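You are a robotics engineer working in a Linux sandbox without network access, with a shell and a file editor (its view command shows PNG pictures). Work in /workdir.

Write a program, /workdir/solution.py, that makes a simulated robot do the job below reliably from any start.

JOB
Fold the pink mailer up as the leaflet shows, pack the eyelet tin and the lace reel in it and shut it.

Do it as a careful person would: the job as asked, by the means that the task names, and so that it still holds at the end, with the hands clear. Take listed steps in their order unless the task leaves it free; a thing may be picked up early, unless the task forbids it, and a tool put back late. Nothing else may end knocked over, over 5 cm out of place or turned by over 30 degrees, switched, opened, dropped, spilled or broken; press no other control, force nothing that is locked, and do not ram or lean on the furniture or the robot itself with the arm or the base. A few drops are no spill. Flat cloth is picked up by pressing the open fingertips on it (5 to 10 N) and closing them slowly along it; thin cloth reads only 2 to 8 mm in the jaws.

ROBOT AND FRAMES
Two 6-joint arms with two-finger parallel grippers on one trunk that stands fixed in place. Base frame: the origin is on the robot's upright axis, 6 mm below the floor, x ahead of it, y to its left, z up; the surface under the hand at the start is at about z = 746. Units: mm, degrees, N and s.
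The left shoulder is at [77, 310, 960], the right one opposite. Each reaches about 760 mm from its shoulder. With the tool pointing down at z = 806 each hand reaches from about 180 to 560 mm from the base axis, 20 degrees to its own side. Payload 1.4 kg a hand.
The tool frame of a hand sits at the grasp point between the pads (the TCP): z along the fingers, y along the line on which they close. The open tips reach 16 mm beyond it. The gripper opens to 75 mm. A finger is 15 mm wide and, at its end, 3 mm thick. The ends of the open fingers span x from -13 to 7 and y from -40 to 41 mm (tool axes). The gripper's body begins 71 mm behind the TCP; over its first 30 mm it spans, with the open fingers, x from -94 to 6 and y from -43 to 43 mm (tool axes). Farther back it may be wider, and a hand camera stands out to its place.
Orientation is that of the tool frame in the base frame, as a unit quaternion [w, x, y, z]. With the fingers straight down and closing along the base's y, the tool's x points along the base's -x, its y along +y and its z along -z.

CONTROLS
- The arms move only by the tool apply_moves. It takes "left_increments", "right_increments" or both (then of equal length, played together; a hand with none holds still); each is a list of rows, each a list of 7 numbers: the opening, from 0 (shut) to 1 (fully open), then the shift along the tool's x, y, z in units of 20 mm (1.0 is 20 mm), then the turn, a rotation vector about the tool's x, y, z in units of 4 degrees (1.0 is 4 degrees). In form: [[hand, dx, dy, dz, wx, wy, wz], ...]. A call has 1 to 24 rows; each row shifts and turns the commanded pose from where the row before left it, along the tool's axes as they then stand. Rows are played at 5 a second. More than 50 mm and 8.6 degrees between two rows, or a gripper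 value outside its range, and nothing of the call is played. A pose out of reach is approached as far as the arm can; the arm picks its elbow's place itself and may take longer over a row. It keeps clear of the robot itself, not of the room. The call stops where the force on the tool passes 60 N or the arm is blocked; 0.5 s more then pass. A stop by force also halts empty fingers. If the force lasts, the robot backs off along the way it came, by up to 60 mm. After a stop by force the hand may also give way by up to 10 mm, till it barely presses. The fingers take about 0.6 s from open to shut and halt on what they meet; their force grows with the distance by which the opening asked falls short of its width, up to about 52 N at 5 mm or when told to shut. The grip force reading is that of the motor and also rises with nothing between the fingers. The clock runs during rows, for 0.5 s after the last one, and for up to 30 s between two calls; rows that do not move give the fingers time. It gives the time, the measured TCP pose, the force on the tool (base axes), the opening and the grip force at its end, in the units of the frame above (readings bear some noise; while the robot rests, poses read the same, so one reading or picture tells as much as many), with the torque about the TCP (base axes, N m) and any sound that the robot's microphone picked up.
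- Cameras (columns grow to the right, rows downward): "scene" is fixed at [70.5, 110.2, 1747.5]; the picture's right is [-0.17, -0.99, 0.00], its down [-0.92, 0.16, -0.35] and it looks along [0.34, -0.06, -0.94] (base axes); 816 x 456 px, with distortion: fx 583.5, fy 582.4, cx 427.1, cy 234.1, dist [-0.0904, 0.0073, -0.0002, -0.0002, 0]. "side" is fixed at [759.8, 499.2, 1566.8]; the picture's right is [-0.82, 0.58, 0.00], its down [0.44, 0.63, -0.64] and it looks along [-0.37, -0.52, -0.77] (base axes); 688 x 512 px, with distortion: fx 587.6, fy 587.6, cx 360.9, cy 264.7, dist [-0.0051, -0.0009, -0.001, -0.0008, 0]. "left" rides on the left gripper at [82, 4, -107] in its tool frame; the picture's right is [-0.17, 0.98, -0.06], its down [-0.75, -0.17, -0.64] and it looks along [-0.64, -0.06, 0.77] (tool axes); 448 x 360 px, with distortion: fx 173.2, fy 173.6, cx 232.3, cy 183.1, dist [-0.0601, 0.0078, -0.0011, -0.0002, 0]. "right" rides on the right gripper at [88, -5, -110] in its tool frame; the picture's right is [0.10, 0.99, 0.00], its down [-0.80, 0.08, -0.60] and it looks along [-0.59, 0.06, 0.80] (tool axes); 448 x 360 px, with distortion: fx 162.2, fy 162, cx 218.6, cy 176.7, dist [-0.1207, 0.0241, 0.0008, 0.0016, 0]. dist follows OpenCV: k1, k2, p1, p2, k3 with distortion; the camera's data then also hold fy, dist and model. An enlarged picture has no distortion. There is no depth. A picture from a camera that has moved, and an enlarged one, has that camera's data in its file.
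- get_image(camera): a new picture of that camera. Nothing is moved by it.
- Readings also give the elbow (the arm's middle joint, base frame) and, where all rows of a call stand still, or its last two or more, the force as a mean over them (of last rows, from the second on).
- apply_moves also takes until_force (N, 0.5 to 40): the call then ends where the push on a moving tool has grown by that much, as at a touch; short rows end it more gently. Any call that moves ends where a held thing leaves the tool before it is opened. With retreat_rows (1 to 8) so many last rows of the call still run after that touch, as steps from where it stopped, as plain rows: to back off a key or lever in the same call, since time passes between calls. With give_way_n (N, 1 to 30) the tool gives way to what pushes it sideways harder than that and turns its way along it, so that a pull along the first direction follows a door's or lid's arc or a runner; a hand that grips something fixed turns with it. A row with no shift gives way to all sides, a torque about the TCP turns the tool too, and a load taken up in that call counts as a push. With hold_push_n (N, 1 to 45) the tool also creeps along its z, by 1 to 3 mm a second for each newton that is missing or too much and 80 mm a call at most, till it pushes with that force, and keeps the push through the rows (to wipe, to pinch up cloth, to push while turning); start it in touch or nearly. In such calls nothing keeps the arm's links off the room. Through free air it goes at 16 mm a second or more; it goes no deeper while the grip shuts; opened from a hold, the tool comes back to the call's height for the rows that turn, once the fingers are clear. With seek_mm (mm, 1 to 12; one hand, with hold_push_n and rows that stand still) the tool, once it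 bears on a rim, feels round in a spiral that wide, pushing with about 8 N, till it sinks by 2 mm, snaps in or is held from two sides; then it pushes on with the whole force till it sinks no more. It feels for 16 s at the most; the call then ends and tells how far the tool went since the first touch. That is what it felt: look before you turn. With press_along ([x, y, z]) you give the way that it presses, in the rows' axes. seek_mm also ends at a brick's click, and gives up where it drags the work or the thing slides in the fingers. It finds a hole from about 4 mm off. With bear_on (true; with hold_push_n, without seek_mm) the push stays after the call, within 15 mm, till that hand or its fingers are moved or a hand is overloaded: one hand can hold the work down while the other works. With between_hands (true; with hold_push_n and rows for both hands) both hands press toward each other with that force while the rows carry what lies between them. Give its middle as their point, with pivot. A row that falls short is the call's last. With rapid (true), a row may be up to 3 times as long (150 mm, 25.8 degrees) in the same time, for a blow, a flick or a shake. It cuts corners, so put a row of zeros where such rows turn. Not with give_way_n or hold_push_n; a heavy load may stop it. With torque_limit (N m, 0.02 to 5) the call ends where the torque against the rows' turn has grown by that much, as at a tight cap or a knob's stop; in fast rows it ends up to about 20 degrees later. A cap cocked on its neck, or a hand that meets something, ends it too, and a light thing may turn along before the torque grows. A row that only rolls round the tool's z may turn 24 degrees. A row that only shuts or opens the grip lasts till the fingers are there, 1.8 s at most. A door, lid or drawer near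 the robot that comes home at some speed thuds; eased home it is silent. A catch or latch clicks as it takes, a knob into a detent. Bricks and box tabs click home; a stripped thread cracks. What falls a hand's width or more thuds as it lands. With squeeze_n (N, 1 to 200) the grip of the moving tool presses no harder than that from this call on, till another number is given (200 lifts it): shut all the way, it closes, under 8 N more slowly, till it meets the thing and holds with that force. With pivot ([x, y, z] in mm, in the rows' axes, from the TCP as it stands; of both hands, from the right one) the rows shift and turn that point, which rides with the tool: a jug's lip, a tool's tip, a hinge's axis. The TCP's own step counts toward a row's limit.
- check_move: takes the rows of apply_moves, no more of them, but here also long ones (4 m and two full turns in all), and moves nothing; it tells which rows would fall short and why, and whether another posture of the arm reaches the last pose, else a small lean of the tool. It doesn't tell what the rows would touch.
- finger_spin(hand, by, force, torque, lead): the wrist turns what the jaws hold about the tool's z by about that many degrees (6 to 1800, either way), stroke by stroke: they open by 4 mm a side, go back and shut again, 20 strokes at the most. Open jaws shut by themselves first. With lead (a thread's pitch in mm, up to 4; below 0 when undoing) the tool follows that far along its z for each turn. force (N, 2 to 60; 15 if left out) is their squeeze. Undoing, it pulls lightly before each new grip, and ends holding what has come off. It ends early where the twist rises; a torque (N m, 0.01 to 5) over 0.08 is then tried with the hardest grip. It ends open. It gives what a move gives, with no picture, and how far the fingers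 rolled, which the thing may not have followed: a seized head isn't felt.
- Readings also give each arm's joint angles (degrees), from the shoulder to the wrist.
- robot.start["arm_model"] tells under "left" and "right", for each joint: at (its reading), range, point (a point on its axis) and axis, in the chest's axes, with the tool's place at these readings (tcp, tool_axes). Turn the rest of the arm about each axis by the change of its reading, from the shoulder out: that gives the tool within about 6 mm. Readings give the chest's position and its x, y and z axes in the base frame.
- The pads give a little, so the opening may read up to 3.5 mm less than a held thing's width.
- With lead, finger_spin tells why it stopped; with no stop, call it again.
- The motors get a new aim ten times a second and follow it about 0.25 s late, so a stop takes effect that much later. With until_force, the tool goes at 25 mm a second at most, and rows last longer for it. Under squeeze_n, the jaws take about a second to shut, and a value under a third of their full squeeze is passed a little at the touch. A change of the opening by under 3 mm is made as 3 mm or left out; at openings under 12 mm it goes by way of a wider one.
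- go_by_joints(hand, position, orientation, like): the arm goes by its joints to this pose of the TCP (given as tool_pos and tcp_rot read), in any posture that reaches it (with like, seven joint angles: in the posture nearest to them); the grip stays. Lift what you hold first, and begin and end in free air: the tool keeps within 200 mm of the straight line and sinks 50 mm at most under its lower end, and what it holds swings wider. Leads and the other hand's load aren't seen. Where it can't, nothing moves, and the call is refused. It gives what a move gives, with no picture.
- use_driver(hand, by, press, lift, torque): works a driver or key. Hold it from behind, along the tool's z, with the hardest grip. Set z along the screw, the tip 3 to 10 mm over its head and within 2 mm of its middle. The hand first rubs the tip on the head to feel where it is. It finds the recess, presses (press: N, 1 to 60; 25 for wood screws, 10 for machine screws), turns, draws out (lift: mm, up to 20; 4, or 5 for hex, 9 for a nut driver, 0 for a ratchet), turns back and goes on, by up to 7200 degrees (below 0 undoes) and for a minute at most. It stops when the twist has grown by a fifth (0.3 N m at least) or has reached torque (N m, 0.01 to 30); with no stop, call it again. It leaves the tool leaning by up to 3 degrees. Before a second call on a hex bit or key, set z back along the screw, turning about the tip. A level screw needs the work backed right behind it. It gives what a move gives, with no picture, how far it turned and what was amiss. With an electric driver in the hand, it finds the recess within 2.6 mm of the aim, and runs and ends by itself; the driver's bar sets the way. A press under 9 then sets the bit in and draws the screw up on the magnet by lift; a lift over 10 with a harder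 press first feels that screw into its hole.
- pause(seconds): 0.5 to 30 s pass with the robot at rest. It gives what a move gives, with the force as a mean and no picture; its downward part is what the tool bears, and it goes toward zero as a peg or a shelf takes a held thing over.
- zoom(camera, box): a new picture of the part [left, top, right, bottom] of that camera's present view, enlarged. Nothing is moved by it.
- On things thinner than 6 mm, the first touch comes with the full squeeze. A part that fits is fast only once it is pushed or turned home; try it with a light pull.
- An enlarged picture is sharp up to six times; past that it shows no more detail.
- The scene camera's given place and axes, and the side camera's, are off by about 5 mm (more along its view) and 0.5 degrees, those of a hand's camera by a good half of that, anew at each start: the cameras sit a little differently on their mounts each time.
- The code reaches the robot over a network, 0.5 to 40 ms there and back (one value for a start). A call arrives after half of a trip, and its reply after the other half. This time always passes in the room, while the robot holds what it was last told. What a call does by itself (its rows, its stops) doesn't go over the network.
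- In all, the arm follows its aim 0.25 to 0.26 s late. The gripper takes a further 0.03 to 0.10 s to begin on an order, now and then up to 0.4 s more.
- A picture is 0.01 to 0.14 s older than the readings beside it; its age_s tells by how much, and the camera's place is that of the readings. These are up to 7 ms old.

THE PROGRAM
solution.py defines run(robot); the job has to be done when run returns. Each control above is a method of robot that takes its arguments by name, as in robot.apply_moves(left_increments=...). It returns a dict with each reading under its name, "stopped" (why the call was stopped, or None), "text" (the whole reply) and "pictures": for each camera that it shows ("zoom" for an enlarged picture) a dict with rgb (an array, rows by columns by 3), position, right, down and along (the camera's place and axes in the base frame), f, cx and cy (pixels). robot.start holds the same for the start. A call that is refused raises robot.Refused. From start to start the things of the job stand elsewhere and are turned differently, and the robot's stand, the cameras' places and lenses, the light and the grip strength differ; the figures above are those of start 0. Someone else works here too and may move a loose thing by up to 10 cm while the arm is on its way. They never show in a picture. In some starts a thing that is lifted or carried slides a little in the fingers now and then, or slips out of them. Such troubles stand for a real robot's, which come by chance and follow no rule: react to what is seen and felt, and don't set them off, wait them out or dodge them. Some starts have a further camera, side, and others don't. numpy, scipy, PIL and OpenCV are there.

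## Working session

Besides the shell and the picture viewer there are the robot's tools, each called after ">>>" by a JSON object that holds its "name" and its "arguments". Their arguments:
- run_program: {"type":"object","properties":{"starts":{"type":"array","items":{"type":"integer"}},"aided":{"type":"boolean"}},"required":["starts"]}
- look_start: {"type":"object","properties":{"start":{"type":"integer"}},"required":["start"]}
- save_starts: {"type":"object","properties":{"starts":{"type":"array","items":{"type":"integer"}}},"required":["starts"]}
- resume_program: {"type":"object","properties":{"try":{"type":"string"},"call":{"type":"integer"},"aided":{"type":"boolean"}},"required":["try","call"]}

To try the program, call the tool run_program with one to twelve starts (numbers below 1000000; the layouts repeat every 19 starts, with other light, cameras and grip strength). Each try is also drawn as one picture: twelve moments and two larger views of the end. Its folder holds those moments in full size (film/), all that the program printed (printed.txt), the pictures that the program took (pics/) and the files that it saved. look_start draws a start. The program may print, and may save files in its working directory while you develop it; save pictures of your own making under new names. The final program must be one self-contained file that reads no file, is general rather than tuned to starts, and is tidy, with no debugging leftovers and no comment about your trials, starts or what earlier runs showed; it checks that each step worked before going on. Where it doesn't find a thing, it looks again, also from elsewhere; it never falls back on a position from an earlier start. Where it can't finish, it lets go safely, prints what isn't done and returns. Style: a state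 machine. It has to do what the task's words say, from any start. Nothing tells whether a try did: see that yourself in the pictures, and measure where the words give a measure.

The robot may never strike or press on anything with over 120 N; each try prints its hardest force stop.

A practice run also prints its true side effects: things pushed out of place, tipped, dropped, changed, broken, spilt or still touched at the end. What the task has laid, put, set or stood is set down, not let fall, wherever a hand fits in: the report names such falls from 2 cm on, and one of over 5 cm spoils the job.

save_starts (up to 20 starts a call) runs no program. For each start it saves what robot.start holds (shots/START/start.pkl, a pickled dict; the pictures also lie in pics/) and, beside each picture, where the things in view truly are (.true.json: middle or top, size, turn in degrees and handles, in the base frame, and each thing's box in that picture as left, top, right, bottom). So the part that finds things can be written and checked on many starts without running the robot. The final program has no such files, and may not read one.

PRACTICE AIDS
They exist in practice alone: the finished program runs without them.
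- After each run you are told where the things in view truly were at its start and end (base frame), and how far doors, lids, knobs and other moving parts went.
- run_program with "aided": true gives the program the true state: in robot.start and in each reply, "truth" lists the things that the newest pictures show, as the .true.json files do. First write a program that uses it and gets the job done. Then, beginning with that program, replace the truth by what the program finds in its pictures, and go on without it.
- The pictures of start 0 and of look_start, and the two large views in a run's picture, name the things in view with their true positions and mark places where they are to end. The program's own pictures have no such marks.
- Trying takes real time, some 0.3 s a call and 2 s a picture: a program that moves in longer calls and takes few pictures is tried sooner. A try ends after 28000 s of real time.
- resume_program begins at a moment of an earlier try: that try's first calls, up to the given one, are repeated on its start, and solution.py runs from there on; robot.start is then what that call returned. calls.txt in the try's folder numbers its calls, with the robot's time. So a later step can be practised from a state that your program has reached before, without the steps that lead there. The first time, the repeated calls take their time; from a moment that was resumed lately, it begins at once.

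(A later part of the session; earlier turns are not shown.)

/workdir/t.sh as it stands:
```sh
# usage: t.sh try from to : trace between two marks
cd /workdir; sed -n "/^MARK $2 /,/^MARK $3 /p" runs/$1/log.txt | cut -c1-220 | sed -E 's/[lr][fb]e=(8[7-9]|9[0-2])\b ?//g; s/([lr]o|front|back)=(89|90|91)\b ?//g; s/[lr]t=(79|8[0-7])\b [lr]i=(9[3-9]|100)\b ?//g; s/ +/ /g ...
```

```bash
cd /workdir && cat src/i_room.py
```

```text
# ---------------------------------------------------------------- making room for a step

HOME = vec(390, -30)
AMPLE = 10
THING_RADIUS = {'lace reel': 27, 'eyelet tin': 38}
ON_TABLE = vec((-40, 60, 0), (-40, -60, 0), (40, 78, 0), (40, -78, 0))


class DryArm(Arm):
    """An arm that only notes where its moves end."""

    def __init__(self, arm):
        vars(self).update(vars(arm), queue=[], stop=None)

    def pose(self):
        return self.goal

    def holds(self, least, most):
        return True

    def add(self, goal, force):
        self.goal, self.force = goal, force
        self.queue.append(self.stop)

    def to(self, *where, **how):
        super().to(*where, **how)
        self.stop = self.queue[-1] = (self, self.goal, self.point, self.force, self.work)


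class Rehearsal(Job):
    """A step that is gone through without moving, to tell by how many millimetres it clears its limits."""

    def __init__(self, job, *acts, avoid=()):
        vars(self).update(vars(job), body=self, angles=dict(job.angles), things=dict(job.things), news='')
        self.arms = {hand: DryArm(arm) for hand, arm in job.body.arms.items()}
        self.left, self.right = self.arms.values()
        self.avoid, self.stages, self.shapes = avoid, {}, {}
        for act in acts:
            act(self)
            self.stand_back(self.left, self.right)
            self.play()
        self.stages, self.shapes = list(self.stages.values()), np.unique(np.vstack(list(self.shapes.values())).round(), axis=0)

    def play(self, **_):
        paths = [arm.queue or [arm.stop] for arm in self.arms.values()]
        for row in range(max(map(len, paths))):
            stops = [stop for path in paths if (stop := path[min(row, len(path) - 1)])]
            self.stages[tuple(map(id, stops))] = stops
        self.shapes[(*self.angles.values(), *self.mailer.flat)] = self.card()
        self.left.queue, self.right.queue = [], []

    def stand_back(self, *arms):
        for arm in arms:
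            arm.stop = None
            arm.queue.append(None)

    def pause(self, _):
        pass

    glance = pause

    def stage_margin(self, stops, motion):
        margins, both = [AMPLE], []
        for arm, goal, point, force, work in stops:
            q, room = arm.joints_at(motion @ goal)
            read = arm.read_joints(q)[0]
            middles, radii = arm.balls(q)
            both.append((middles, radii))
            margins += [2 * room + 4, chest_gap(arm_balls(arm.hand, read + arm.yielding(read, point, force))) - CHEST_ROOM - 4,
                        (self.table.gaps(middles) - radii).min() + 12]
            if len(self.avoid):
                margins.append((cdist(middles, apply(work, self.avoid)).min(1) - radii).min())
        return min(margins + [arm_gap(*both) + 4] if len(both) == 2 else margins)

    def arm_margin(self, margin, floor, motion=np.eye(4)):
        """The least of a margin and those of the arms; the reckoning ends as soon as it is under the floor."""
        for index, stops in enumerate(list(self.stages)):
            if margin <= floor:
                break
            if (less := self.stage_margin(stops, motion)) < margin:
                margin = less
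                self.stages.insert(0, self.stages.pop(index))
        return margin

    def margin(self, floor=-np.inf, motion=np.eye(4)):
        """The margin of card and arms, with the mailer moved."""
        return self.arm_margin(min(self.table.gaps(apply(motion, self.shapes)).min() + 12,
                                   self.table.inset(apply(motion @ self.mailer, ON_TABLE)).min()), floor, motion)

    def low_points(self):
        """Points where card or a hand comes as low as the things' tops."""
        hands = [apply(goal, HAND_BALLS[:, :3]) + HAND_BALLS[:, 3:] * unit((x, y, -1))
                 for stops in self.stages for _, goal, *_ in stops for x in (-1, 1) for y in (-1, 1)]
        points = np.vstack([self.shapes, *hands])
        return points[points[:, 2] < self.table.height + THING_HEIGHT + 6]


def choose(options, cost, margin):
    """The option whose margin, less its cost, is greatest, and that margin."""
    best = (-np.inf, None, -np.inf)
    for option in sorted(options, key=cost):
        floor = best[0] + cost(option)
        if floor >= AMPLE:
            break
        if (value := min(margin(option, floor), AMPLE)) > floor:
            best = (value - cost(option), option, value)
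    return best[1:]


def raised_card(job):
    card = job.card()
    return card[card[:, 2] > job.table.height + 14]


def way_to(job, spot, count):
    return [blend(job.mailer, spot, share, vec(60, 0, 0)) for share in np.arange(1, count + 1) / count]


def best_spot(job, rehearsal):
    """The mailer's pose that suits a step best of those that it can be slid to, and its margin."""
    card, back = job.card(), inverse(job.mailer)
    now = min(job.table.gaps(card).min(), -2)

    def margin(spot, floor):
        value = rehearsal.margin(floor, spot @ back)
        for pose in way_to(job, spot, 6) if value > floor else ():
            value = min(value, job.table.gaps(apply(pose @ back, card)).min() - now + 15)
        return value

    spots = [frame(turn(yaw * EZ), (x, y, job.mailer[2, 3]))
             for x in range(260, 441, 10) for y in range(-150, 121, 20) for yaw in range(-20, 21, 5)]
    return choose(spots, lambda spot: np.linalg.norm(spot[:2, 3] - HOME) / 25 + 8 * abs(spot[1, 0]), margin)


SLIDE_HOLDS = [('base', -30, 0), ('lid', 150, 0)] + [
    (panel if ' ' not in panel else hand + panel, x, y * s) for hand, s in SIGN.items()
    for panel, x, y in ((' outer', 0, 115), (' inner', 0, 175), (' back ear', 75, 95), (' wing', 160, 90), ('front', -80, 60))]


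def slide_under_fingers(job, spot, holds):
    """Slides the mailer over the table under the fingertips of both hands."""
    heading = turn(-(turn_of(job.mailer[:3, :3]) + turn_of(spot[:3, :3])) / 2)
    hands = [(arm, vec(x, y, CARD / 2), heading @ along(arm, 28)) for arm, (_, x, y) in zip((job.left, job.right), holds)]
    for arm, place, rotation in hands:
        press_down(arm, *place[:2], 22, rotation)
        job.body.play()
    for pose in way_to(job, spot, 4):
        steps = [apply(inverse(job.mailer) @ pose, place) - place for _, place, _ in hands]
        job.set_mailer(pose)
        for (arm, place, rotation), step in zip(hands, steps):
            arm.to(place, rotation, force=2.5 * unit(step) - 12 * EZ, rows=int(np.linalg.norm(steps, axis=1).max() / 6) + 1)
    job.body.play()
    for arm, *_ in hands:
        arm.to(arm.place(), force=-8 * EZ)
        let_up(arm)


def slide_by_front_wall(job, spot, arm):
    hold_front_wall(job, arm)
    held = inverse(job.mailer) @ arm.goal
    for pose in way_to(job, spot, 4):
        job.set_mailer(pose)
        arm.to(apply(held, arm.point), held[:3, :3], pace=8, swing=2)
    job.body.play()
    leave_pinch(arm)


def shift_mailer(job, spot):
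    poses, avoid = panel_poses(job.angles), apply(inverse(job.mailer), raised_card(job))
    holds = [(panel, x, y) for panel, x, y in SLIDE_HOLDS if abs(apply(poses[panel], (x, y, 0))[2]) < 8
             and min(job.table.inset(apply(pose, [(x, y, 0)]))[0] for pose in (job.mailer, spot)) > 20]
    pairs = [(a, b) for a in holds for b in holds if np.hypot(a[1] - b[1], a[2] - b[2]) > 150 and a[2] >= b[2]]
    if job.angles['front'] > 70 or not pairs:
        arm, _ = choose([job.left, job.right], lambda arm: 0, lambda arm, floor: Rehearsal(
            job, lambda dry: slide_by_front_wall(dry, spot, dry.arms[arm.hand])).margin(floor))
        slide_by_front_wall(job, spot, arm)
    else:
        pair, _ = choose(pairs, lambda pair: sum('outer' not in panel for panel, *_ in pair), lambda pair, floor: Rehearsal(
            job, lambda dry: slide_under_fingers(dry, spot, pair), avoid=avoid).margin(floor))
        slide_under_fingers(job, spot, pair)


# ---------------------------------------------------------------- moving and packing the things

GRASP = vec(0, 0, 10)
PACK_LEAN = 35
Grasp = namedtuple('Grasp', 'hand heading lean width askew')


def shoulder_bearing(hand, place):
    return np.degrees(np.arctan2(place[1] - 300 * SIGN[hand], place[0] - 60))


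def grasps(job, name, leans):
    """The ways to take a thing that are within reach. The tin squares itself up in jaws that are a little askew."""
    thing = job.things[name]
    for hand, lean, off in itertools.product(HANDS, leans, range(-180, 180, 10)):
        heading, askew, width = (thing.yaw + off + 180) % 360 - 180, 0, 49
        if 'tin' in name:
            askew, width = abs((off + 45) % 90 - 45), 42 if abs(cos(off)) > 0.7 else 60
        grasp, arm = Grasp(hand, heading, lean, width * thing.scale, askew), job.body.arms[hand]
        rotation = turn(heading * EZ) @ across(arm, lean)
        if askew <= (20 if width < 50 else 0) and abs(heading - shoulder_bearing(hand, thing.place)) < 100:
            if arm.joints_at(frame(rotation, thing.place + 10 * EZ - rotation @ GRASP))[1] > -8:
                yield grasp


def awkwardness(grasp, place):
    return (abs(grasp.heading - shoulder_bearing(grasp.hand, place)) / 40 + grasp.askew / 5 + abs(grasp.lean - 30) / 10
            + 4 * (grasp.width > 55) - SIGN[grasp.hand] * place[1] / 100)


def over(arm, place, heading, lean, height, **how):
    """Queues bringing the jaws to a thing's place on the table, or so much higher."""
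    arm.work = np.eye(4)
    low = 1.5 + (CORNER - GRASP) @ vec(sin(lean), 0, cos(lean))
    arm.to(place + (low + height) * EZ, turn(heading * EZ) @ across(arm, lean), GRASP, **how)


def carry_low(job, name, grasp, place, heading):
    """Queues carrying a thing close over the table."""
    arm, start = job.body.arms[grasp.hand], job.things[name].place
    way = np.linspace(start, place, 30)
    gaps = [np.linalg.norm(way - thing.place, axis=1) - 35 for other, thing in job.loose_things().items() if other != name]
    height = np.interp(np.min([job.table.gaps(way), *gaps]), (-30, -10, 35, 36), (48, 30, 30, 14))
    for share in np.linspace(0, 1, 5):
        over(arm, start + share * (place - start), grasp.heading + share * (heading - grasp.heading), grasp.lean, height, pace=20)


def fetch_margin(job, name, grasp, place, heading, floor):
    def act(dry):
        for height in (60, 0):
            over(dry.arms[grasp.hand], job.things[name].place, grasp.heading, grasp.lean, height)
        carry_low(dry, name, grasp, place, heading)

    fingers = job.things[name].place + np.outer((-42, 42), turn(grasp.heading * EZ) @ EY)
    return Rehearsal(job, act, avoid=raised_card(job)).arm_margin(job.table.gaps(fingers).min() + 8, floor)


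def pick_up(job, name, grasp):
    """Looks at the thing once more from over it, and takes it."""
    body, arm, thing = job.body, job.body.arms[grasp.hand], job.things[name]
    park(body, job.other(arm))
    over(arm, thing.place, grasp.heading, grasp.lean, 60, grip=74, pace=40)
    arm.to()
    body.play(squeeze_n=200)
    near = find_thing(job.hand_view(arm), job.table, name, thing.place, 90)
    if near.match < GOOD_MATCH - 0.15 or np.linalg.norm(near.place - thing.place) > 15:
        raise Trouble(f'the {name} is no longer where it lay')
    job.things[name] = near
    over(arm, near.place, grasp.heading, grasp.lean, 24)
    body.play()
    over(arm, near.place + arm.lag() / 2, grasp.heading, grasp.lean, 0, pace=8)
    arm.to(grip=0, rows=7)
    body.play(squeeze_n=18)
    if not arm.holds(grasp.width - 9, grasp.width + 7):
        raise Trouble(f'the {arm.hand} fingers missed the {name}')


def carry_out(job, name, grasp):
    """Plays the queued moves of a hand that holds a thing."""
    job.body.play(loaded=True)
    if not job.body.arms[grasp.hand].holds(grasp.width - 10, grasp.width + 8):
        raise Trouble(f'the {name} has slipped')


def side_places(job, name, hand, zone):
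    """A few places for a thing on one side of the mailer, and the worth of each."""
    start, s = job.things[name].place, SIGN[hand]
    places = vec(*itertools.product(range(280, 651, 10), HOME[1] + s * np.arange(190, 461, 10), [start[2]]))
    zone = np.vstack([zone, *(DOT_POINTS + (*HOME + (x, 0), start[2]) for x in (-30, 30))])
    room = np.min([job.table.gaps(places) - 45, job.table.inset(places) - 45, cdist(places, zone).min(1) - 50,
                   *(np.linalg.norm(places - thing.place, axis=1) - 100
                     for other, thing in job.loose_things().items() if other != name)], 0)
    far = np.linalg.norm(places[:, :2] - HOME - (110, 260 * s), axis=1) + 0.3 * np.linalg.norm(places - start, axis=1)
    worth = np.minimum(room, AMPLE) - far / 25
    for _ in range(4):
        place = places[worth.argmax()]
        yield place, worth.max() + min(job.table.gaps(np.linspace(start, place, 30)).min() + 30, 0)
        worth[np.linalg.norm(places - place, axis=1) < 50] = -1e3


def set_aside(job, name, zone):
    """Puts a thing where it is clear of these points and easy to take."""
    places = {hand: list(side_places(job, name, hand, zone)) for hand in HANDS}
    ways = [(grasp, place, shoulder_bearing(grasp.hand, place) - 45 * SIGN[grasp.hand] * (grasp.width > 55), worth)
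            for grasp in grasps(job, name, (10, 20, 30, 38, 45)) for place, worth in places[grasp.hand]]
    if not ways:
        raise Trouble(f'the {name} is out of reach')
    (grasp, place, heading, _), _ = choose(ways, lambda way: awkwardness(way[0], job.things[name].place) - way[3] + AMPLE,
                                           lambda way, floor: fetch_margin(job, name, *way[:3], floor))
    arm = job.body.arms[grasp.hand]
    pick_up(job, name, grasp)
    carry_low(job, name, grasp, place, heading)
    over(arm, place, heading, grasp.lean, 0, pace=7)
    carry_out(job, name, grasp)
    arm.to(grip=74, rows=4)
    arm.by(60 * EZ)
    job.things[name] = job.things[name]._replace(place=place, yaw=heading + 90 * (grasp.width > 55))
    job.moved_aside.add(name)


def pack_grasp(job, name, tray):
    """The best grasp from which a thing can go straight into a tray at this pose, and its margin."""
    place = job.things[name].place
    return choose([grasp for grasp in grasps(job, name, [PACK_LEAN]) if grasp.width < 55 or 'reel' in name],
                  lambda grasp: awkwardness(grasp, place),
                  lambda grasp, floor: fetch_margin(job, name, grasp, *beside(tray, grasp.hand), floor))


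def beside(tray, hand):
    return apply(tray, (-5, 185 * SIGN[hand], -CARD / 2)), turn_of(tray[:3, :3])[2]


def pack(job, name):
    """Lowers a thing into the free half of the tray. The hand leans toward the middle to stay clear of the wall."""
    grasp, margin = pack_grasp(job, name, job.mailer)
    if grasp is None or margin < -3 and name not in job.moved_aside:
        set_aside(job, name, job.card())
        return
    arm = job.body.arms[grasp.hand]
    side = -np.sign(sum(job.packed.values())) or arm.sign
    pick_up(job, name, grasp)
    carry_low(job, name, grasp, *beside(job.mailer, grasp.hand))
    carry_out(job, name, grasp)
    arm.work, y = job.mailer, side * (52 - arm.width / 2)
    arm.to((-5, 140 * arm.sign, 92))
    arm.to((0, y, 90), across(arm, PACK_LEAN, -8 * side * arm.sign))
    arm.to((2, y, 45), pace=15)
    carry_out(job, name, grasp)
    arm.to(vec(2, y, 19) + arm.lag() / 2, pace=7)
    carry_out(job, name, grasp)
    arm.to(grip=arm.width + 7, rows=4)
    arm.by(25 * EZ, pace=8)
    arm.to((-5, y, 95))
    arm.to((-15, 200 * arm.sign, 105), across(arm, PACK_LEAN))
    job.things[name] = job.things[name]._replace(place=apply(job.mailer, (2, y, 0)))
```

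```bash
cd /workdir && cat src/h_fold.py
```

```text
# ---------------------------------------------------------------- folding the tray

CORNER = vec(6.5, 0, 16)
PINCH = vec(0, 0, 8)
SETTING_TIME = 6


def press_down(arm, x, y, grip, rotation=None):
    """Queues holding the card on the table with both fingertips."""
    arm.to((x, y, 110), along(arm, 38) if rotation is None else rotation, CORNER, grip, pace=40)
    arm.to((x, y, 10))
    arm.to((x, y, CARD / 2), force=-EZ, pace=3)
    arm.to(force=-14 * EZ, rows=3)


def let_up(arm):
    arm.to(rows=3)
    arm.by(10 * EZ, pace=5)
    arm.by(100 * EZ)


def pinch(body, arm, place, squeeze=18):
    """Shuts the fingers on one layer of card."""
    arm.to(place, grip=0, rows=7)
    body.play(squeeze_n=squeeze)
    if not arm.holds(0.8, 4):
        body.pause(1)
    if not arm.holds(0.8, 5):
        raise Trouble(f'the {arm.hand} fingers missed the card')


class Hinge:
    """A flat panel that turns about a crease: a point of the crease, the way the panel runs and its length."""

    def __init__(self, point, way, length):
        self.point, self.way, self.length = vec(*point, 0), vec(*way, 0), length
        self.axis = np.cross(self.way, EZ)

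    def turned(self, angle, out, up=0):
        return turn(angle * self.axis) @ (out * self.way + up * EZ)

    def place(self, angle, out, up=0):
        return self.point + self.turned(angle, out, up)

    def angle_of(self, place):
        return np.degrees(np.arctan2(place[2] + 1, (place - self.point) @ self.way))

    def pad(self, rotation, height=0):
        """The point on the shut fingers that faces the panel's edge, at a height over their tips."""
        x, y, _ = -self.way @ rotation
        return 6.5 if max(x, -rotation[2, 0]) > 0.1 else 0.7, np.sign(y) * (3 + 0.135 * height), 16 - height


def lift_edge(body, arm, hinge, rotation, top, push=5, roll=0.6):
    """Presses a fingertip against a flat panel's cut edge and lifts the panel by friction to an angle."""
    length, way = hinge.length, hinge.way
    arm.to(hinge.place(0, length + 8, 90), rotation, hinge.pad(rotation), 0, pace=40)
    arm.to(hinge.place(0, length + 8, 5))
    body.play()
    arm.to(hinge.place(0, length + 5, -2.5), force=-EZ, pace=2)
    arm.to(hinge.place(0, length + 4, -2.5), force=-6 * EZ)
    body.play()
    for out, inward, down in ((3, 0, 2.5), (-1, 2, 2.5), (-2, push + 2, 3), (-2, push + 2, 5), (-2, push, 3)):
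        arm.to(hinge.place(0, length + out, -3), force=-inward * way - down * EZ, pace=2)
    body.play()
    reached = aim = 0
    lift = push / 4
    for _ in range(8):
        for aim in np.linspace(aim, min(reached + 18, top + 3), 4)[1:]:
            arm.to(hinge.place(aim, length - 2, -1.5), turn(roll * min(aim, 55) * hinge.axis) @ rotation,
                   force=hinge.turned(aim, -push, lift), pace=9, swing=5)
        body.play()
        reached = hinge.angle_of(arm.place())
        lift += 0.1 * (aim - reached)
        if reached > top - 3:
            break
    for out in (0, 3, 12):
        arm.to(hinge.place(min(reached, top + 5), length + out))
    arm.by(hinge.turned(top, 8), rotation=rotation)


def push_over(body, arm, hinge, rotation, rest, leans, push, end=174):
    """Lays a panel that stands a little open over flat, and holds it there till its crease has set."""
    def leaning(angle):
        return turn(-np.interp(angle, (90, 150), leans) * hinge.axis) @ rotation

    length, way = hinge.length, hinge.way
    height = min(length * sin(rest) - 2, 12)
    edge = hinge.place(rest, length, -1.5)
    arm.to(edge + 12 * way + 10 * EZ, leaning(0), hinge.pad(rotation, height), 0)
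    arm.to(edge + 10 * way)
    body.play()
    arm.to(edge + 3 * way, pace=3)
    arm.to(edge, force=-2 * way, pace=3)
    arm.to(force=-push * way)
    body.play()
    for angle in np.arange(rest + 5, 91, 7):
        inward = np.interp(angle, (50, 80), (push, 0))
        arm.to(hinge.place(angle, length - 1, -1.5), force=hinge.turned(angle, -inward, 1.5), pace=12)
    for angle in (*range(100, end - 1, 9), end, end):
        arm.to(hinge.place(angle, length - height, -1.5), leaning(angle), hinge.pad(rotation),
               force=hinge.turned(angle, 0, angle / 30), pace=12)
    body.play()
    body.pause(SETTING_TIME)
    for angle in np.linspace(end - 14, 0.43 * end, 7):
        arm.to(hinge.place(angle, length - height, -1.5), leaning(angle), pace=15)
    arm.by(60 * EZ)


def fold_back_ear(job, arm):
    holder, s = job.other(arm), arm.sign
    hinge = Hinge((75, 75 * s), (0, s), 45)
    press_down(holder, 0, -50 * s, 45)
    job.body.play()
    lift_edge(job.body, arm, hinge, turn(20 * s * EZ) @ across(arm), 42, 5, 0.5)
    push_over(job.body, arm, hinge, across(arm), 15, (12, 0), 4)
    job.stand_back(arm)
    job.body.play()
    let_up(holder)
    job.angles[arm.hand + ' back ear'] = 102


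def on_back_ear(arm, angle):
    return vec(49, 75 * arm.sign, 0) + turn(-angle * EY) @ vec(39, 0, 29)


def swing_back_wall(job, arm, back, end):
    """Pinches the standing back ear and turns the back wall up by it. The hand keeps its hold."""
    start = job.angles['back']
    beside = on_back_ear(arm, start) - 4 * arm.sign * EY
    arm.to(beside + turn(-back * EY) @ vec(-15, 0, 70), across(arm, back), PINCH, 30, pace=40)
    arm.to(beside + turn(-back * EY) @ vec(0, 0, 30))
    arm.to(beside, pace=10)
    job.body.play()
    pinch(job.body, arm, on_back_ear(arm, start))
    for angle in np.linspace(start, end, int((end - start) / 5) + 2):
        arm.to(on_back_ear(arm, angle), across(arm, back + angle - start), force=turn(-angle * EY) @ vec(-0.6, 0, 0.8))
    job.body.play()
    job.angles['back'] = end


def leave_pinch(arm, grip=24):
    """Queues opening the fingers, drawing them up along the card and going out to the hand's own side."""
    jaws = arm.goal[:3, 1] @ arm.work[:3, :3]
    arm.to(grip=grip, rows=3)
    arm.by(55 * unit(EZ - jaws[2] * jaws))
    arm.by((0, 30 * arm.sign, 15))


def raise_back_wall(job):
    start = job.angles['back']
    back = max(start - 38, -8)
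    press_down(job.left, -25, 35, 36)
    job.body.play()
    swing_back_wall(job, job.right, back, start + 50 - back)
    job.body.pause(SETTING_TIME)
    leave_pinch(job.right)
    job.stand_back(job.right)
    job.body.play()
    let_up(job.left)
    job.angles['back'] *= 0.45


def tip_on_lid(job, arm):
    """Presses the back wall flat, so that the base rocks up off the table."""
    hinge, start = Hinge((49, 15 * arm.sign), (1, 0), 61), job.angles['back']
    arm.to(hinge.place(start, 50, 12) + 60 * EZ, along(arm, 38), CORNER + 16 * arm.sign * EY, 29, pace=40)
    arm.to(hinge.place(start, 50, 12))
    for angle in np.linspace(start, 0, 9):
        arm.to(hinge.place(angle, 50, CARD / 2), pace=6)
    arm.to(force=-10 * EZ, rows=2)


def raise_front_wall(job):
    """Takes the front wall in the air, and keeps it up while the base comes down again."""
    body, arm, holder = job.body, job.right, job.left

    def hold(base, wall, out=42):
        return vec(49 - 98 * cos(base) - out * cos(wall), 36 * arm.sign, 98 * sin(base) + out * sin(wall))

    tip_on_lid(job, holder)
    start, steep = job.angles['back'], 60
    job.angles.update(base=start)
    body.play()
    rotation = along(arm, 35, 90 - steep)
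    arm.to(hold(start, start) + 55 * vec(-cos(steep), 0, sin(steep)), rotation, PINCH, 60, pace=40)
    arm.to(hold(start, start), pace=15)
    body.play(squeeze_n=200)
    for angle in np.linspace(start, steep, 5):
        arm.to(hold(angle, angle), grip=np.interp(angle, (start, steep), (60, 20)))
    pinch(body, arm, None, 22)
    let_up(holder)
    job.stand_back(holder)
    body.play()
    for share in np.linspace(0, 1, 12):
        wall = steep + share * (95 - steep)
        arm.to(hold(steep * (1 - share), wall), along(arm, 35, 90 - wall), force=-3 * share * EZ)
    job.angles.update(base=0, back=start)
    body.play()
    arm.to(hold(0, 78), along(arm, 35, 12))
    leave_pinch(arm, 50)
    job.angles['front'] = 55


def fold_front_wall(job):
    arm, holder = job.right, job.left
    press_down(holder, 22, 5, 30, along(holder, 38, -8))
    holder.to(force=(-2, 0, -15))
    job.body.play()
    arm.to((-100, -30, 100), along(arm, 35), CORNER, 0, pace=40)
    push_over(job.body, arm, Hinge((-49, -30), (-1, 0), 61.5), along(arm, 35), job.angles['front'], (0, 28), 1.5, 150)
    job.stand_back(arm)
    job.body.play()
    let_up(holder)
    job.angles['front'] = 100


def hold_front_wall(job, arm):
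    """Holds the mailer down by its front wall, and that upright."""
    hinge = Hinge((-49, 48 * arm.sign), (-1, 0), 61.5)
    above = hinge.place(job.angles['front'], 110)
    arm.to(above, along(arm, 36), TIP, 46, pace=40)
    arm.to(hinge.place(job.angles['front'], 45) - 8 * arm.sign * EY - 4 * EZ, pace=15)
    job.body.play()
    arm.to(hinge.place(91, 41) - 8 * arm.sign * EY, along(arm, 36, -1))
    pinch(job.body, arm, None)
    arm.to(force=-8 * EZ, rows=2)
    job.body.play()
    job.angles['front'] = 91


def brace(holder, arm, share=1):
    """Queues for the holding hand the force that meets the other hand's push."""
    push = share * arm.force @ holder.work[:3, :3]
    holder.to(force=(-push[0], -push[1], holder.force[2]), rows=len(arm.queue) - len(holder.queue))


def lead(job, arm, places, axes, rotations, force):
    """Pushes held card along a path. The aim stays just ahead of the finger, and the force follows its lag."""
    holder, last, aim, reached = job.other(arm), len(places) - 1, 0, 0
    for _ in range(last):
        for aim in range(aim + 1, min(reached + 3, last) + 1) or [aim]:
            arm.to(places[aim], rotations[aim], force=axes[aim] @ force)
        brace(holder, arm)
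        job.body.play()
        lag = arm.lag() - holder.lag() * (1, 1, 0)
        reached = np.linalg.norm(places - (places[aim] - lag), axis=1).argmin()
        force = force + 0.07 * lag @ axes[aim]
        if aim == last and reached >= last - 1:
            return
        if np.linalg.norm(force) > 11:
            break
    raise Trouble(f'the card does not give way to the {arm.hand} finger')


def sweep_flat(job, arm, crease, way, side, radius, rotation, gap=0):
    """Sweeps a flap of an upright panel round with one finger, and pinches it flat on the panel till it has set."""
    body, holder, grip = job.body, job.other(arm), min(74, radius + 24)
    finger = (0, np.sign(rotation[:, 1] @ side) * (grip / 2 + 1.5), 16)

    def ahead(angle):
        return cos(angle) * side - sin(angle) * way

    def behind(angle):
        clear = 1.5 + 3 * abs(cos(angle)) + 9 * abs(sin(angle))
        return crease + radius * ahead(angle - 90) - clear * ahead(angle)

    arm.to(behind(-22) + 75 * EZ, rotation, finger, grip, pace=40)
    arm.to(behind(-22), pace=15)
    body.play(squeeze_n=200)
    arm.to(behind(0), pace=6)
    angles = range(0, 161, 8)
    lead(job, arm, [behind(angle) for angle in angles],
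         [np.column_stack([ahead(angle - 100), ahead(angle - 10)]) for angle in angles], [rotation] * len(angles), vec(0, 2))
    flat = crease - (radius + 4) * way
    for width in range(int(grip) - 10, 14, -10):
        arm.to(flat + (min((behind(160) - crease) @ side, width - 3) - width / 2) * side, point=TIP, grip=width,
               force=-side)
    arm.to(flat + max(gap / 2 - 2, 1.5) * side, grip=gap, rows=6)
    brace(holder, arm)
    body.play(squeeze_n=22)
    body.pause(SETTING_TIME)
    arm.to(flat + 6 * way + 5 * side, grip=24, rows=2)
    arm.to(crease - 12 * way + 4 * side, grip=44, rows=3)
    arm.to(crease + 30 * way, pace=12)
    arm.by(75 * EZ)


def fold_front_ear(job, arm):
    holder, s = job.other(arm), arm.sign
    hold_front_wall(job, holder)
    sweep_flat(job, arm, vec(-49, 75 * s, 18), s * EY, EX, 33, along(arm, 35))
    job.stand_back(arm)
    job.body.play()
    leave_pinch(holder)
    job.angles[arm.hand + ' front ear'] = 102


def inner_wall(arm, outer, top, inner):
    return panel_poses({arm.hand + ' outer': outer, arm.hand + ' top': top, arm.hand + ' inner': inner})[arm.hand + ' inner']


def follow(job, arm, holder):
    """Shifts the working hand's frame by as much as the holding hand has given way."""
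    arm.work = job.mailer @ frame(origin=-holder.lag() * (1, 1, 0))


def lift_side_wall(job, arm):
    """Tilts the mailer to get a finger under its side wall, stands that up and creases its top."""
    body, holder, s = job.body, job.other(arm), arm.sign
    spot, finger = vec(-28, 161 * s, -CARD / 2), vec(6.5, -2 * s, 16)
    hold_front_wall(job, holder)
    held = inverse(job.mailer) @ holder.goal
    tilted = about(vec(0, -205 * s, 0), 10 * s * EX) @ held
    holder.to(apply(tilted, holder.point), tilted[:3, :3], swing=2)
    under = vec(spot[0], 178 * s, 32)
    arm.to(under + (0, 50 * s, 70), across(arm, 20, 45), finger, 0, pace=40)
    arm.to(under + (0, 45 * s, 8))
    body.play()
    arm.to(under, pace=10)
    body.play()
    holder.to(apply(held, holder.point), held[:3, :3], rows=8)
    holder.to(force=-8 * EZ, rows=2)
    arm.to(apply(inner_wall(arm, 55, 0, 0), spot), rows=8, force=(0, -0.7 * s, 0.5))
    for outer in (67, 79, 90):
        arm.to(apply(inner_wall(arm, outer, 0, 0), spot), across(arm, 20, 45 - (outer - 55) / 2), force=-1.5 * s * EY)
    brace(holder, arm)
    body.play()
    for top in range(10, 101, 15):
        follow(job, arm, holder)
        pose = inner_wall(arm, 90, top, 10)
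        arm.to(apply(pose, spot), force=4 * pose[:3, 2] - s * EY, rows=2)
        brace(holder, arm)
        if top % 30 == 10:
            body.play()
    body.pause(SETTING_TIME)
    for angle in (80, 65, 50, 40):
        arm.to(apply(inner_wall(arm, angle, angle, 0), spot), pace=15)
        brace(holder, arm)
    arm.by((0, 25 * s, 40))
    job.stand_back(arm)
    body.play()
    leave_pinch(holder)
    job.angles.update({arm.hand + ' outer': 50, arm.hand + ' top': 50, arm.hand + ' inner': 5})


def stand_outer_wall(job, arm, spot, back):
    """Queues standing the outer wall up: by the inner wall, or with the outer finger if that is bent far over."""
    s, finger = arm.sign, (6.5, -38 * arm.sign, 16)
    outer, top, inner = (job.angles[f'{arm.hand} {name}'] for name in ('outer', 'top', 'inner'))
    if top + inner < 75:
        first = apply(inner_wall(arm, outer - 10, top, inner), spot)
        arm.to(first + 60 * EZ, across(arm, back, 20), finger, 74, pace=40)
        arm.to(first)
        for angle in np.linspace(outer, 90, 6):
            arm.to(apply(inner_wall(arm, angle, top + (angle - outer) / 3, inner), spot), force=(0, -s * angle / 60, -0.5))
    else:
        arm.to((spot[0], 125 * s, 150), across(arm, back, 34), finger, 74, pace=40)
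        arm.to((spot[0], 125 * s, 82))
        arm.to((spot[0], 20 * s, 82), force=-2.5 * s * EY, pace=10)


def roll_side_wall(job, arm):
    """Rolls the inner wall over the ears with one finger, and pinches the two walls together."""
    body, s, back = job.body, arm.sign, 25
    spot = vec(-12, 192 * s, -CARD / 2)

    def roll(top, inner, lean, inward):
        pose = inner_wall(arm, 90, top, inner)
        tip = apply(pose, spot)
        grip = (82 - s * tip[1]) / cos(lean)
        arm.to(tip, across(arm, back, lean), (6.5, -s * grip / 2, 16), grip, (0, -inward * s, 2 * pose[2, 2]), 8, rows=2)

    stand_outer_wall(job, arm, spot, back)
    roll(75, 18, 20, 1.5)
    body.play(squeeze_n=16)
    for step in ((80, 22, 19, 1.5), (85, 28, 17, 1), (88, 40, 14, 1), (86, 55, 10, 0), (84, 70, 6, 0), (78, 84, 0, 0)):
        roll(*step)
    body.play()
    low = 9 + np.clip(arm.lag()[2], -4, 2)
    for squeeze in (26, 36, 46):
        arm.to((spot[0], 70 * s, low), across(arm, back, -2), CORNER, 27, force=-EZ, rows=3)
        arm.to((spot[0], 72 * s, low), grip=0, rows=2)
        arm.to((spot[0], 74 * s, low + 5), across(arm, back, 5), force=EZ, rows=6)
        body.play(squeeze_n=squeeze)
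        if arm.holds(6, 10.5):
            return
    raise Trouble(f'the {arm.hand} walls do not close')


def press_tab_home(job, arm):
    """Draws the pinched inner wall down into its slot, then presses on the wall's top till the tab has clicked."""
    body, holder, s = job.body, job.other(arm), arm.sign
    arm.to(rotation=across(arm, 25), rows=2)
    arm.to(force=-14 * EZ, rows=6)
    body.play(squeeze_n=8)
    arm.to(arm.place(), rows=2)
    leave_pinch(arm, 36)
    leave_pinch(holder)
    job.stand_back(holder)
    arm.to((-15, 150 * s, 85), along(arm, 20, 15), TIP, 24, pace=40)
    arm.to((-8, 80 * s, 80), along(arm, 3))
    arm.to((-8, 73 * s, 68))
    body.play()
    arm.by(arm.lag() * EY - 4 * EZ, force=-EZ, pace=2)
    for force in (16, 24, 32):
        arm.to(force=-force * EZ, rows=5)
        body.play()
        if 'click' in body.news:
            break
    arm.to(rows=3)
    arm.by(15 * EZ, pace=8)
    arm.to((-15, 160 * s, 90), along(arm, 20, 15))
    job.angles.update({arm.hand + ' outer': 90, arm.hand + ' top': 87, arm.hand + ' inner': 93})


def lock_side_wall(job, arm):
    """The other hand holds the back wall upright if it isn't yet, or else the front wall."""
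    if job.angles['back'] < 75:
        swing_back_wall(job, job.other(arm), job.angles['back'] - 37, 87)
        job.glance('back')
    else:
        hold_front_wall(job, job.other(arm))
    job.body.news = ''
    roll_side_wall(job, arm)
    press_tab_home(job, arm)
```

```bash
cd /workdir && cat dbg/dbg.py; sh t.sh 070_start95 57 73; sh t.sh 070_start4 108 125 | grep -v thing; sh t.sh 070_start9 78 95
```

```text
# ======== debugging wrapper ========
import pickle, time, traceback, sys
np.set_printoptions(precision=1,suppress=True,linewidth=200)
_print=print
def print(*a,**k):
    with open('log.txt','a') as f: _print(*a,file=f,**k)
TRUE={'pink mailer '+k.replace('wing','lid wing').replace('outer','outer wall').replace('inner','inner wall').replace('top','wall top').replace('flap','tuck flap')+(' wall' if k in('front','back') else ''):k for k in PANELS}
def short(a,lim=1.5): return ' '.join('%s=%.0f'%(''.join(w[0] for w in k.split()) if ' ' in k else k,a[k]) for k in PANELS if k in a and abs(a[k])>lim)
class Count:
    def __init__(s,robot): s.robot=robot; s.start=robot.start; s.n=0; s.Refused=robot.Refused; s.T={}; s.new={}; s.t=0; s.W=None; s.note(robot.start); s.trace=(); s.side=None
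    def note(s,r):
        s.t=r.get('t',s.t)
        for t in r.get('truth',[]):
            if 'now' in t or 'now' not in s.T.get(t['name'],{}): s.T[t['name']]=s.new[t['name']]=t
        ex=[l for l in r.get('text','').split('\n') if l and not l.startswith(('t:','left_','right_','chest')) and 'joints allow' not in l]
        if ex and s.n and 'pictures' not in r or ex and not r.get('pictures'): print('  TEXT',s.n,[e[:150] for e in ex])
    def __getattr__(s,k):
        f=getattr(s.robot,k)
        def g(**kw): s.n+=1; r=f(**kw); s.note(r); return r
        return g
    def angles(s,new=False): return {k:t['now'] for n,t in (s.new if new else s.T).items() if (k:=TRUE.get(n)) and 'now' in t}
    def pose(s,name='pink mailer'):
        m=s.T[name]; return (np.eye(4) if s.W is None else s.W)@frame(turn(EZ*(m['yaw']+90*(name=='pink mailer'))),m['centre'])
def side_zoom(job,half=150,p=(20,0,50)):
    R=job.robot; box=apply(job.mailer,vec(*p)+half*np.array([(1,0,0),(-1,0,0),(0,1,0),(0,-1,0),(0,0,1),(0,0,-1)]))
    if R.side is None: job.scene(box)
    else: R.zoom(camera='side',box=R.side.box_round(box))
def peek(job,cams=('left','right'),tag=''):
    R=job.robot
    if cams: R.new={}
    for c in cams:
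        if c=='side': side_zoom(job,*CFG.get('zoom',()))
        else: R.get_image(camera=c)
    if 'pink mailer' in R.T:
        d=inverse(job.mailer)@R.pose(); print('     ==',tag,R.n,d[:3,3].round(),'%.0f'%turn_of(d[:3,:3])[2],R.T['pink mailer']['tilt'] or '',short(R.angles(True)))
_play=Body.play
def play(s,**o):
    f=traceback.extract_stack()[-2]; k=CFG.get('fine',{}).get(f.name)
    while k and max(len(a.queue) for a in s.arms.values())>k:
        keep={h:(a.queue[k:],a.goal,a.force) for h,a in s.arms.items()}
        for a in s.arms.values(): a.queue=a.queue[:k]
        _play(s,**o); o={}; print('  fine',*['%s %s w%.0f'%(h[0],a.place().round(),a.width) for h,a in s.arms.items()],end=''); peek(JOB,['side'])
        for h,a in s.arms.items(): a.queue=keep[h][0]
    mv=[a for a in s.arms.values() if a.queue]; _play(s,**o)
    if s.robot.trace and mv:
        f=traceback.extract_stack()[-2]
        if f.name=='look': return
        fm=lambda v,k='%.0f':','.join(k%x for x in v)
        print(f.name[:8],*['%s %s off %s F %s w%.0f |'%(a.hand[0],fm(a.place()+a.lag()),fm(-a.lag()),fm(a.force@a.work[:3,:3],'%.1f'),a.width) for a in mv],end='')
        peek(JOB,[mv[0].hand if c=='own' else OTHER[mv[0].hand] if c=='other' else c for c in s.robot.trace])
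Body.play=play
_vinit=View.__init__
def vinit(s,picture,pose): _vinit(s,picture,pose); s.picture=picture
View.__init__=vinit
def pack_view(v): return dict(v.picture,rgb=cv2.imencode('.png',v.picture['rgb'])[1],pose=v.pose)
def slim(v): return v and dict(v.picture,rgb=v.picture['rgb'].shape,pose=v.pose)
def fat(d): return d and View(dict(d,rgb=np.zeros(d['rgb'],'u1')),d['pose'])
_see=Job.see_mailer
def see(job,moved):
    R=job.robot; R.new={}
    if R.T or CFG.get('sides'): side_zoom(job,130)
    pose,ang,views=_see(job,moved); aided='pink mailer' in R.T
    pickle.dump(dict(views=[pack_view(v) for v in views],moved=moved,angles=dict(job.angles),mailer=job.mailer,true=R.angles(True) if aided else ang,pose=R.pose() if aided else pose,T=R.T,W=R.W,things={k:t and tuple(t) for k,t in job.things.items()}),open('look_%03d.pkl'%R.n,'wb'))
    txt='  see %d (%.0f,%.0f,%.0f) %s'%(R.n,*pose[:2,3],turn_of(pose[:3,:3])[2],short({k:a for k,a in ang.items() if k in moved or abs(a-job.angles[k])>6},-1))
    if aided:
        d=inverse(pose)@R.pose(); bad={k:a for k,a in R.angles(True).items() if abs(a-ang[k])>6 and k.split()[-1] not in('top','inner')}
        if bad: txt+=' TRUE '+short(bad,-1)
        if np.hypot(*d[:2,3])>2.6 or abs(d[1,0])>.03 or R.T['pink mailer']['tilt']: txt+=' POSE %s %.0f tilt %s'%(d[:3,3].round(),turn_of(d[:3,:3])[2],R.T['pink mailer']['tilt'])
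    print(txt); return pose,ang,views
Job.see_mailer=see
_find=find_thing
def find_thing(view,table,name,*near):
    t=_find(view,table,name,*near); R=JOB.robot; old=JOB.things[name]; e=(t.place-R.pose(name)[:3,3])[:2] if name in R.T else vec(0,0)
    if not old or t.match<.7 or np.linalg.norm(t.place-old.place)>8 or np.hypot(*e)>6 or near and near[1]<100: print('  thing',R.n,name[-4:],'%.2f'%t.match,t.place[:2].round(),'%.0f'%t.yaw,'err',e.round())
    return t
_choose=choose
def choose(options,cost,margin):
    t=time.process_time(); o,m=_choose(options,cost,margin); f=traceback.extract_stack()[-2].name
    print('  choose',f,'(%.0f,%.0f,%.0f)'%(*o[:2,3],turn_of(o[:3,:3])[2]) if f=='best_spot' else '%s h%.0f l%.0f w%.0f a%.0f'%o if isinstance(o,Grasp) else '%s h%.0f l%.0f w%.0f a%.0f'%o[0]+' to %s %.0f'%(o[1][:2],o[3]) if f=='set_aside' else getattr(o,'hand',o),'m=%.0f %.0fs'%(m,time.process_time()-t)); return o,m
def mark(job,name):
    R=job.robot; T=job.table
    d=dict(job={k:v for k,v in job.__dict__.items() if k not in('robot','body','left','right','overview','table','things')},things={k:t and tuple(t) for k,t in job.things.items()},table=T and (T.height,*(cv2.imencode('.png',m.astype('u1'))[1] for m in (T.clutter,T.from_edge<0))),overview=slim(job.overview),side=slim(R.side),arms={h:a.__dict__ for h,a in job.body.arms.items()},R=dict(n=R.n,T=R.T,W=R.W),name=name)
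    pickle.dump(d,open('mark_%03d.pkl'%R.n,'wb')); print('MARK',R.n,name,'t=%.0f'%R.t)
def restore(d,R):
    job=Job.__new__(Job); job.__dict__.update(d['job']); job.robot=R; R.__dict__.update(d['R']); job.overview=fat(d['overview']); R.side=fat(d['side'])
    job.things={k:t and Thing(*t) for k,t in d['things'].items()}; T=job.table=Table.__new__(Table); T.height=d['table'][0]; T.clutter,off=(cv2.imdecode(m,0) for m in d['table'][1:]); T.from_clutter,T.from_edge=distance_from(T.clutter),distance_from(off)
    b=job.body=Body.__new__(Body); b.robot=R; b.news=''; b.arms={h:Arm.__new__(Arm) for h in HANDS}
    for h in HANDS: b.arms[h].__dict__.update(d['arms'][h])
    job.left,job.right=b.left,b.right=b.arms.values(); return job
class Stop(BaseException): pass
def hit(name,keys): return any(k in name for k in keys)
_perform=perform
def perform(job,name,*a):
    R=job.robot; mark(job,name)
    if hit(name,CFG.get('stop',())): raise Stop
    R.trace=CFG.get('cams',('own',)) if hit(name,CFG.get('trace',())) else ()
    _perform(job,name,*a)
    if hit(name,CFG.get('once',())): mark(job,'end'); raise Stop
_let_go=let_go
def let_go(job):
    print('TROUBLE',job.left.width,job.right.width,[(f.name,f.line[:70]) for f in traceback.extract_tb(sys.exc_info()[2])[1:] if f.name not in('to','add','by','play','<lambda>')]); _let_go(job)
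_set=Job.set_mailer
def set_mailer(job,pose):
    R=job.robot; first=job.mailer is None; _set(job,pose)
    if first and 'pink mailer' in R.T: R.W=None; R.W=job.mailer@inverse(R.pose()); print('W',R.W[:3,3],pose[:3,3],'%.0f'%turn_of(pose[:3,:3])[2])
Job.set_mailer=set_mailer
def run(robot):
    global JOB
    R=Count(robot)
    if RESUME:
        job=restore(pickle.loads(RESUME),R)
    else:
        job=Job(R); p=robot.start['pictures'].get('side'); R.side=p and View(p,camera_pose(p))
    JOB=job; job.angles.update(CFG.get('angles',{}))
    try: work(job); mark(job,'end'); _print('left:',states_left(job)[:1],short(R.angles()))
    except Stop: pass
_fit=fit_arm
def fit_arm(*a):
    m=_fit(*a); print('fit',a[0].hand,m[1],m[0][0][0]); return m
MARK 57 shift the mailer t=55
 choose shift_mailer (('left outer', 0, 115), ('right outer', 0, -115)) m=10 0s
slide_un l -0,115,2 off -1,3,-1 F 0,0,-14 w22 | == 61 [-0 0 0.] 0 
slide_un r -0,-115,2 off -4,-5,-2 F 0,0,-14 w22 | == 64 [-0 0 0.] 0 
slide_un l 0,115,2 off 1,-1,-1 F -0.3,2.5,-12 w22 | r -0,-115,2 off -42,-10,-1 F 2.5,0.4,-12 w21 | == 67 [-20 -5 0.] -11 
 see 73 (330,-16,-11) 
 choose best_spot (350,-10,0) m=10 2s
MARK 73 shift the mailer t=79
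MARK 108 shift the mailer t=102
 choose shift_mailer (('left outer', 0, 115), ('right outer', 0, -115)) m=10 0s
slide_un l -0,115,2 off -3,2,-2 F 0,0,-14 w22 | == 111 [-0 1 0.] -0 
slide_un r -0,-115,2 off -5,-3,-3 F 0,0,-14 w22 | == 115 [-0 1 0.] -0 
slide_un l 0,115,2 off 3,3,-1 F -2.5,-0.4,-12 w22 | r -0,-115,2 off -1,-4,-2 F -2.5,-0.3,-12 w21 | == 118 [10 1 0.] 0 
 see 124 (368,-29,0) 
MARK 125 fold the left back ear t=128
MARK 78 shift the mailer t=81
 choose shift_mailer (('left outer', 0, 115), ('right outer', 0, -115)) m=10 0s
slide_un l -0,115,1 off -1,6,-1 F 0,0,-14 w22 | == 82 [0 0 0.] 0 
slide_un r -0,-115,2 off -4,-2,-2 F 0,0,-14 w23 | == 85 [0 0 0.] 0 
slide_un l -0,115,1 off 3,-8,-1 F -0.6,2.4,-12 w22 | r 0,-115,2 off -43,-74,-1 F 0.8,2.4,-12 w23 | == 89 [-12 -93 0.] -17 
 see 95 (336,-124,-12) ri=14
 choose best_spot (340,-30,5) m=10 3s
MARK 95 shift the mailer t=111
```

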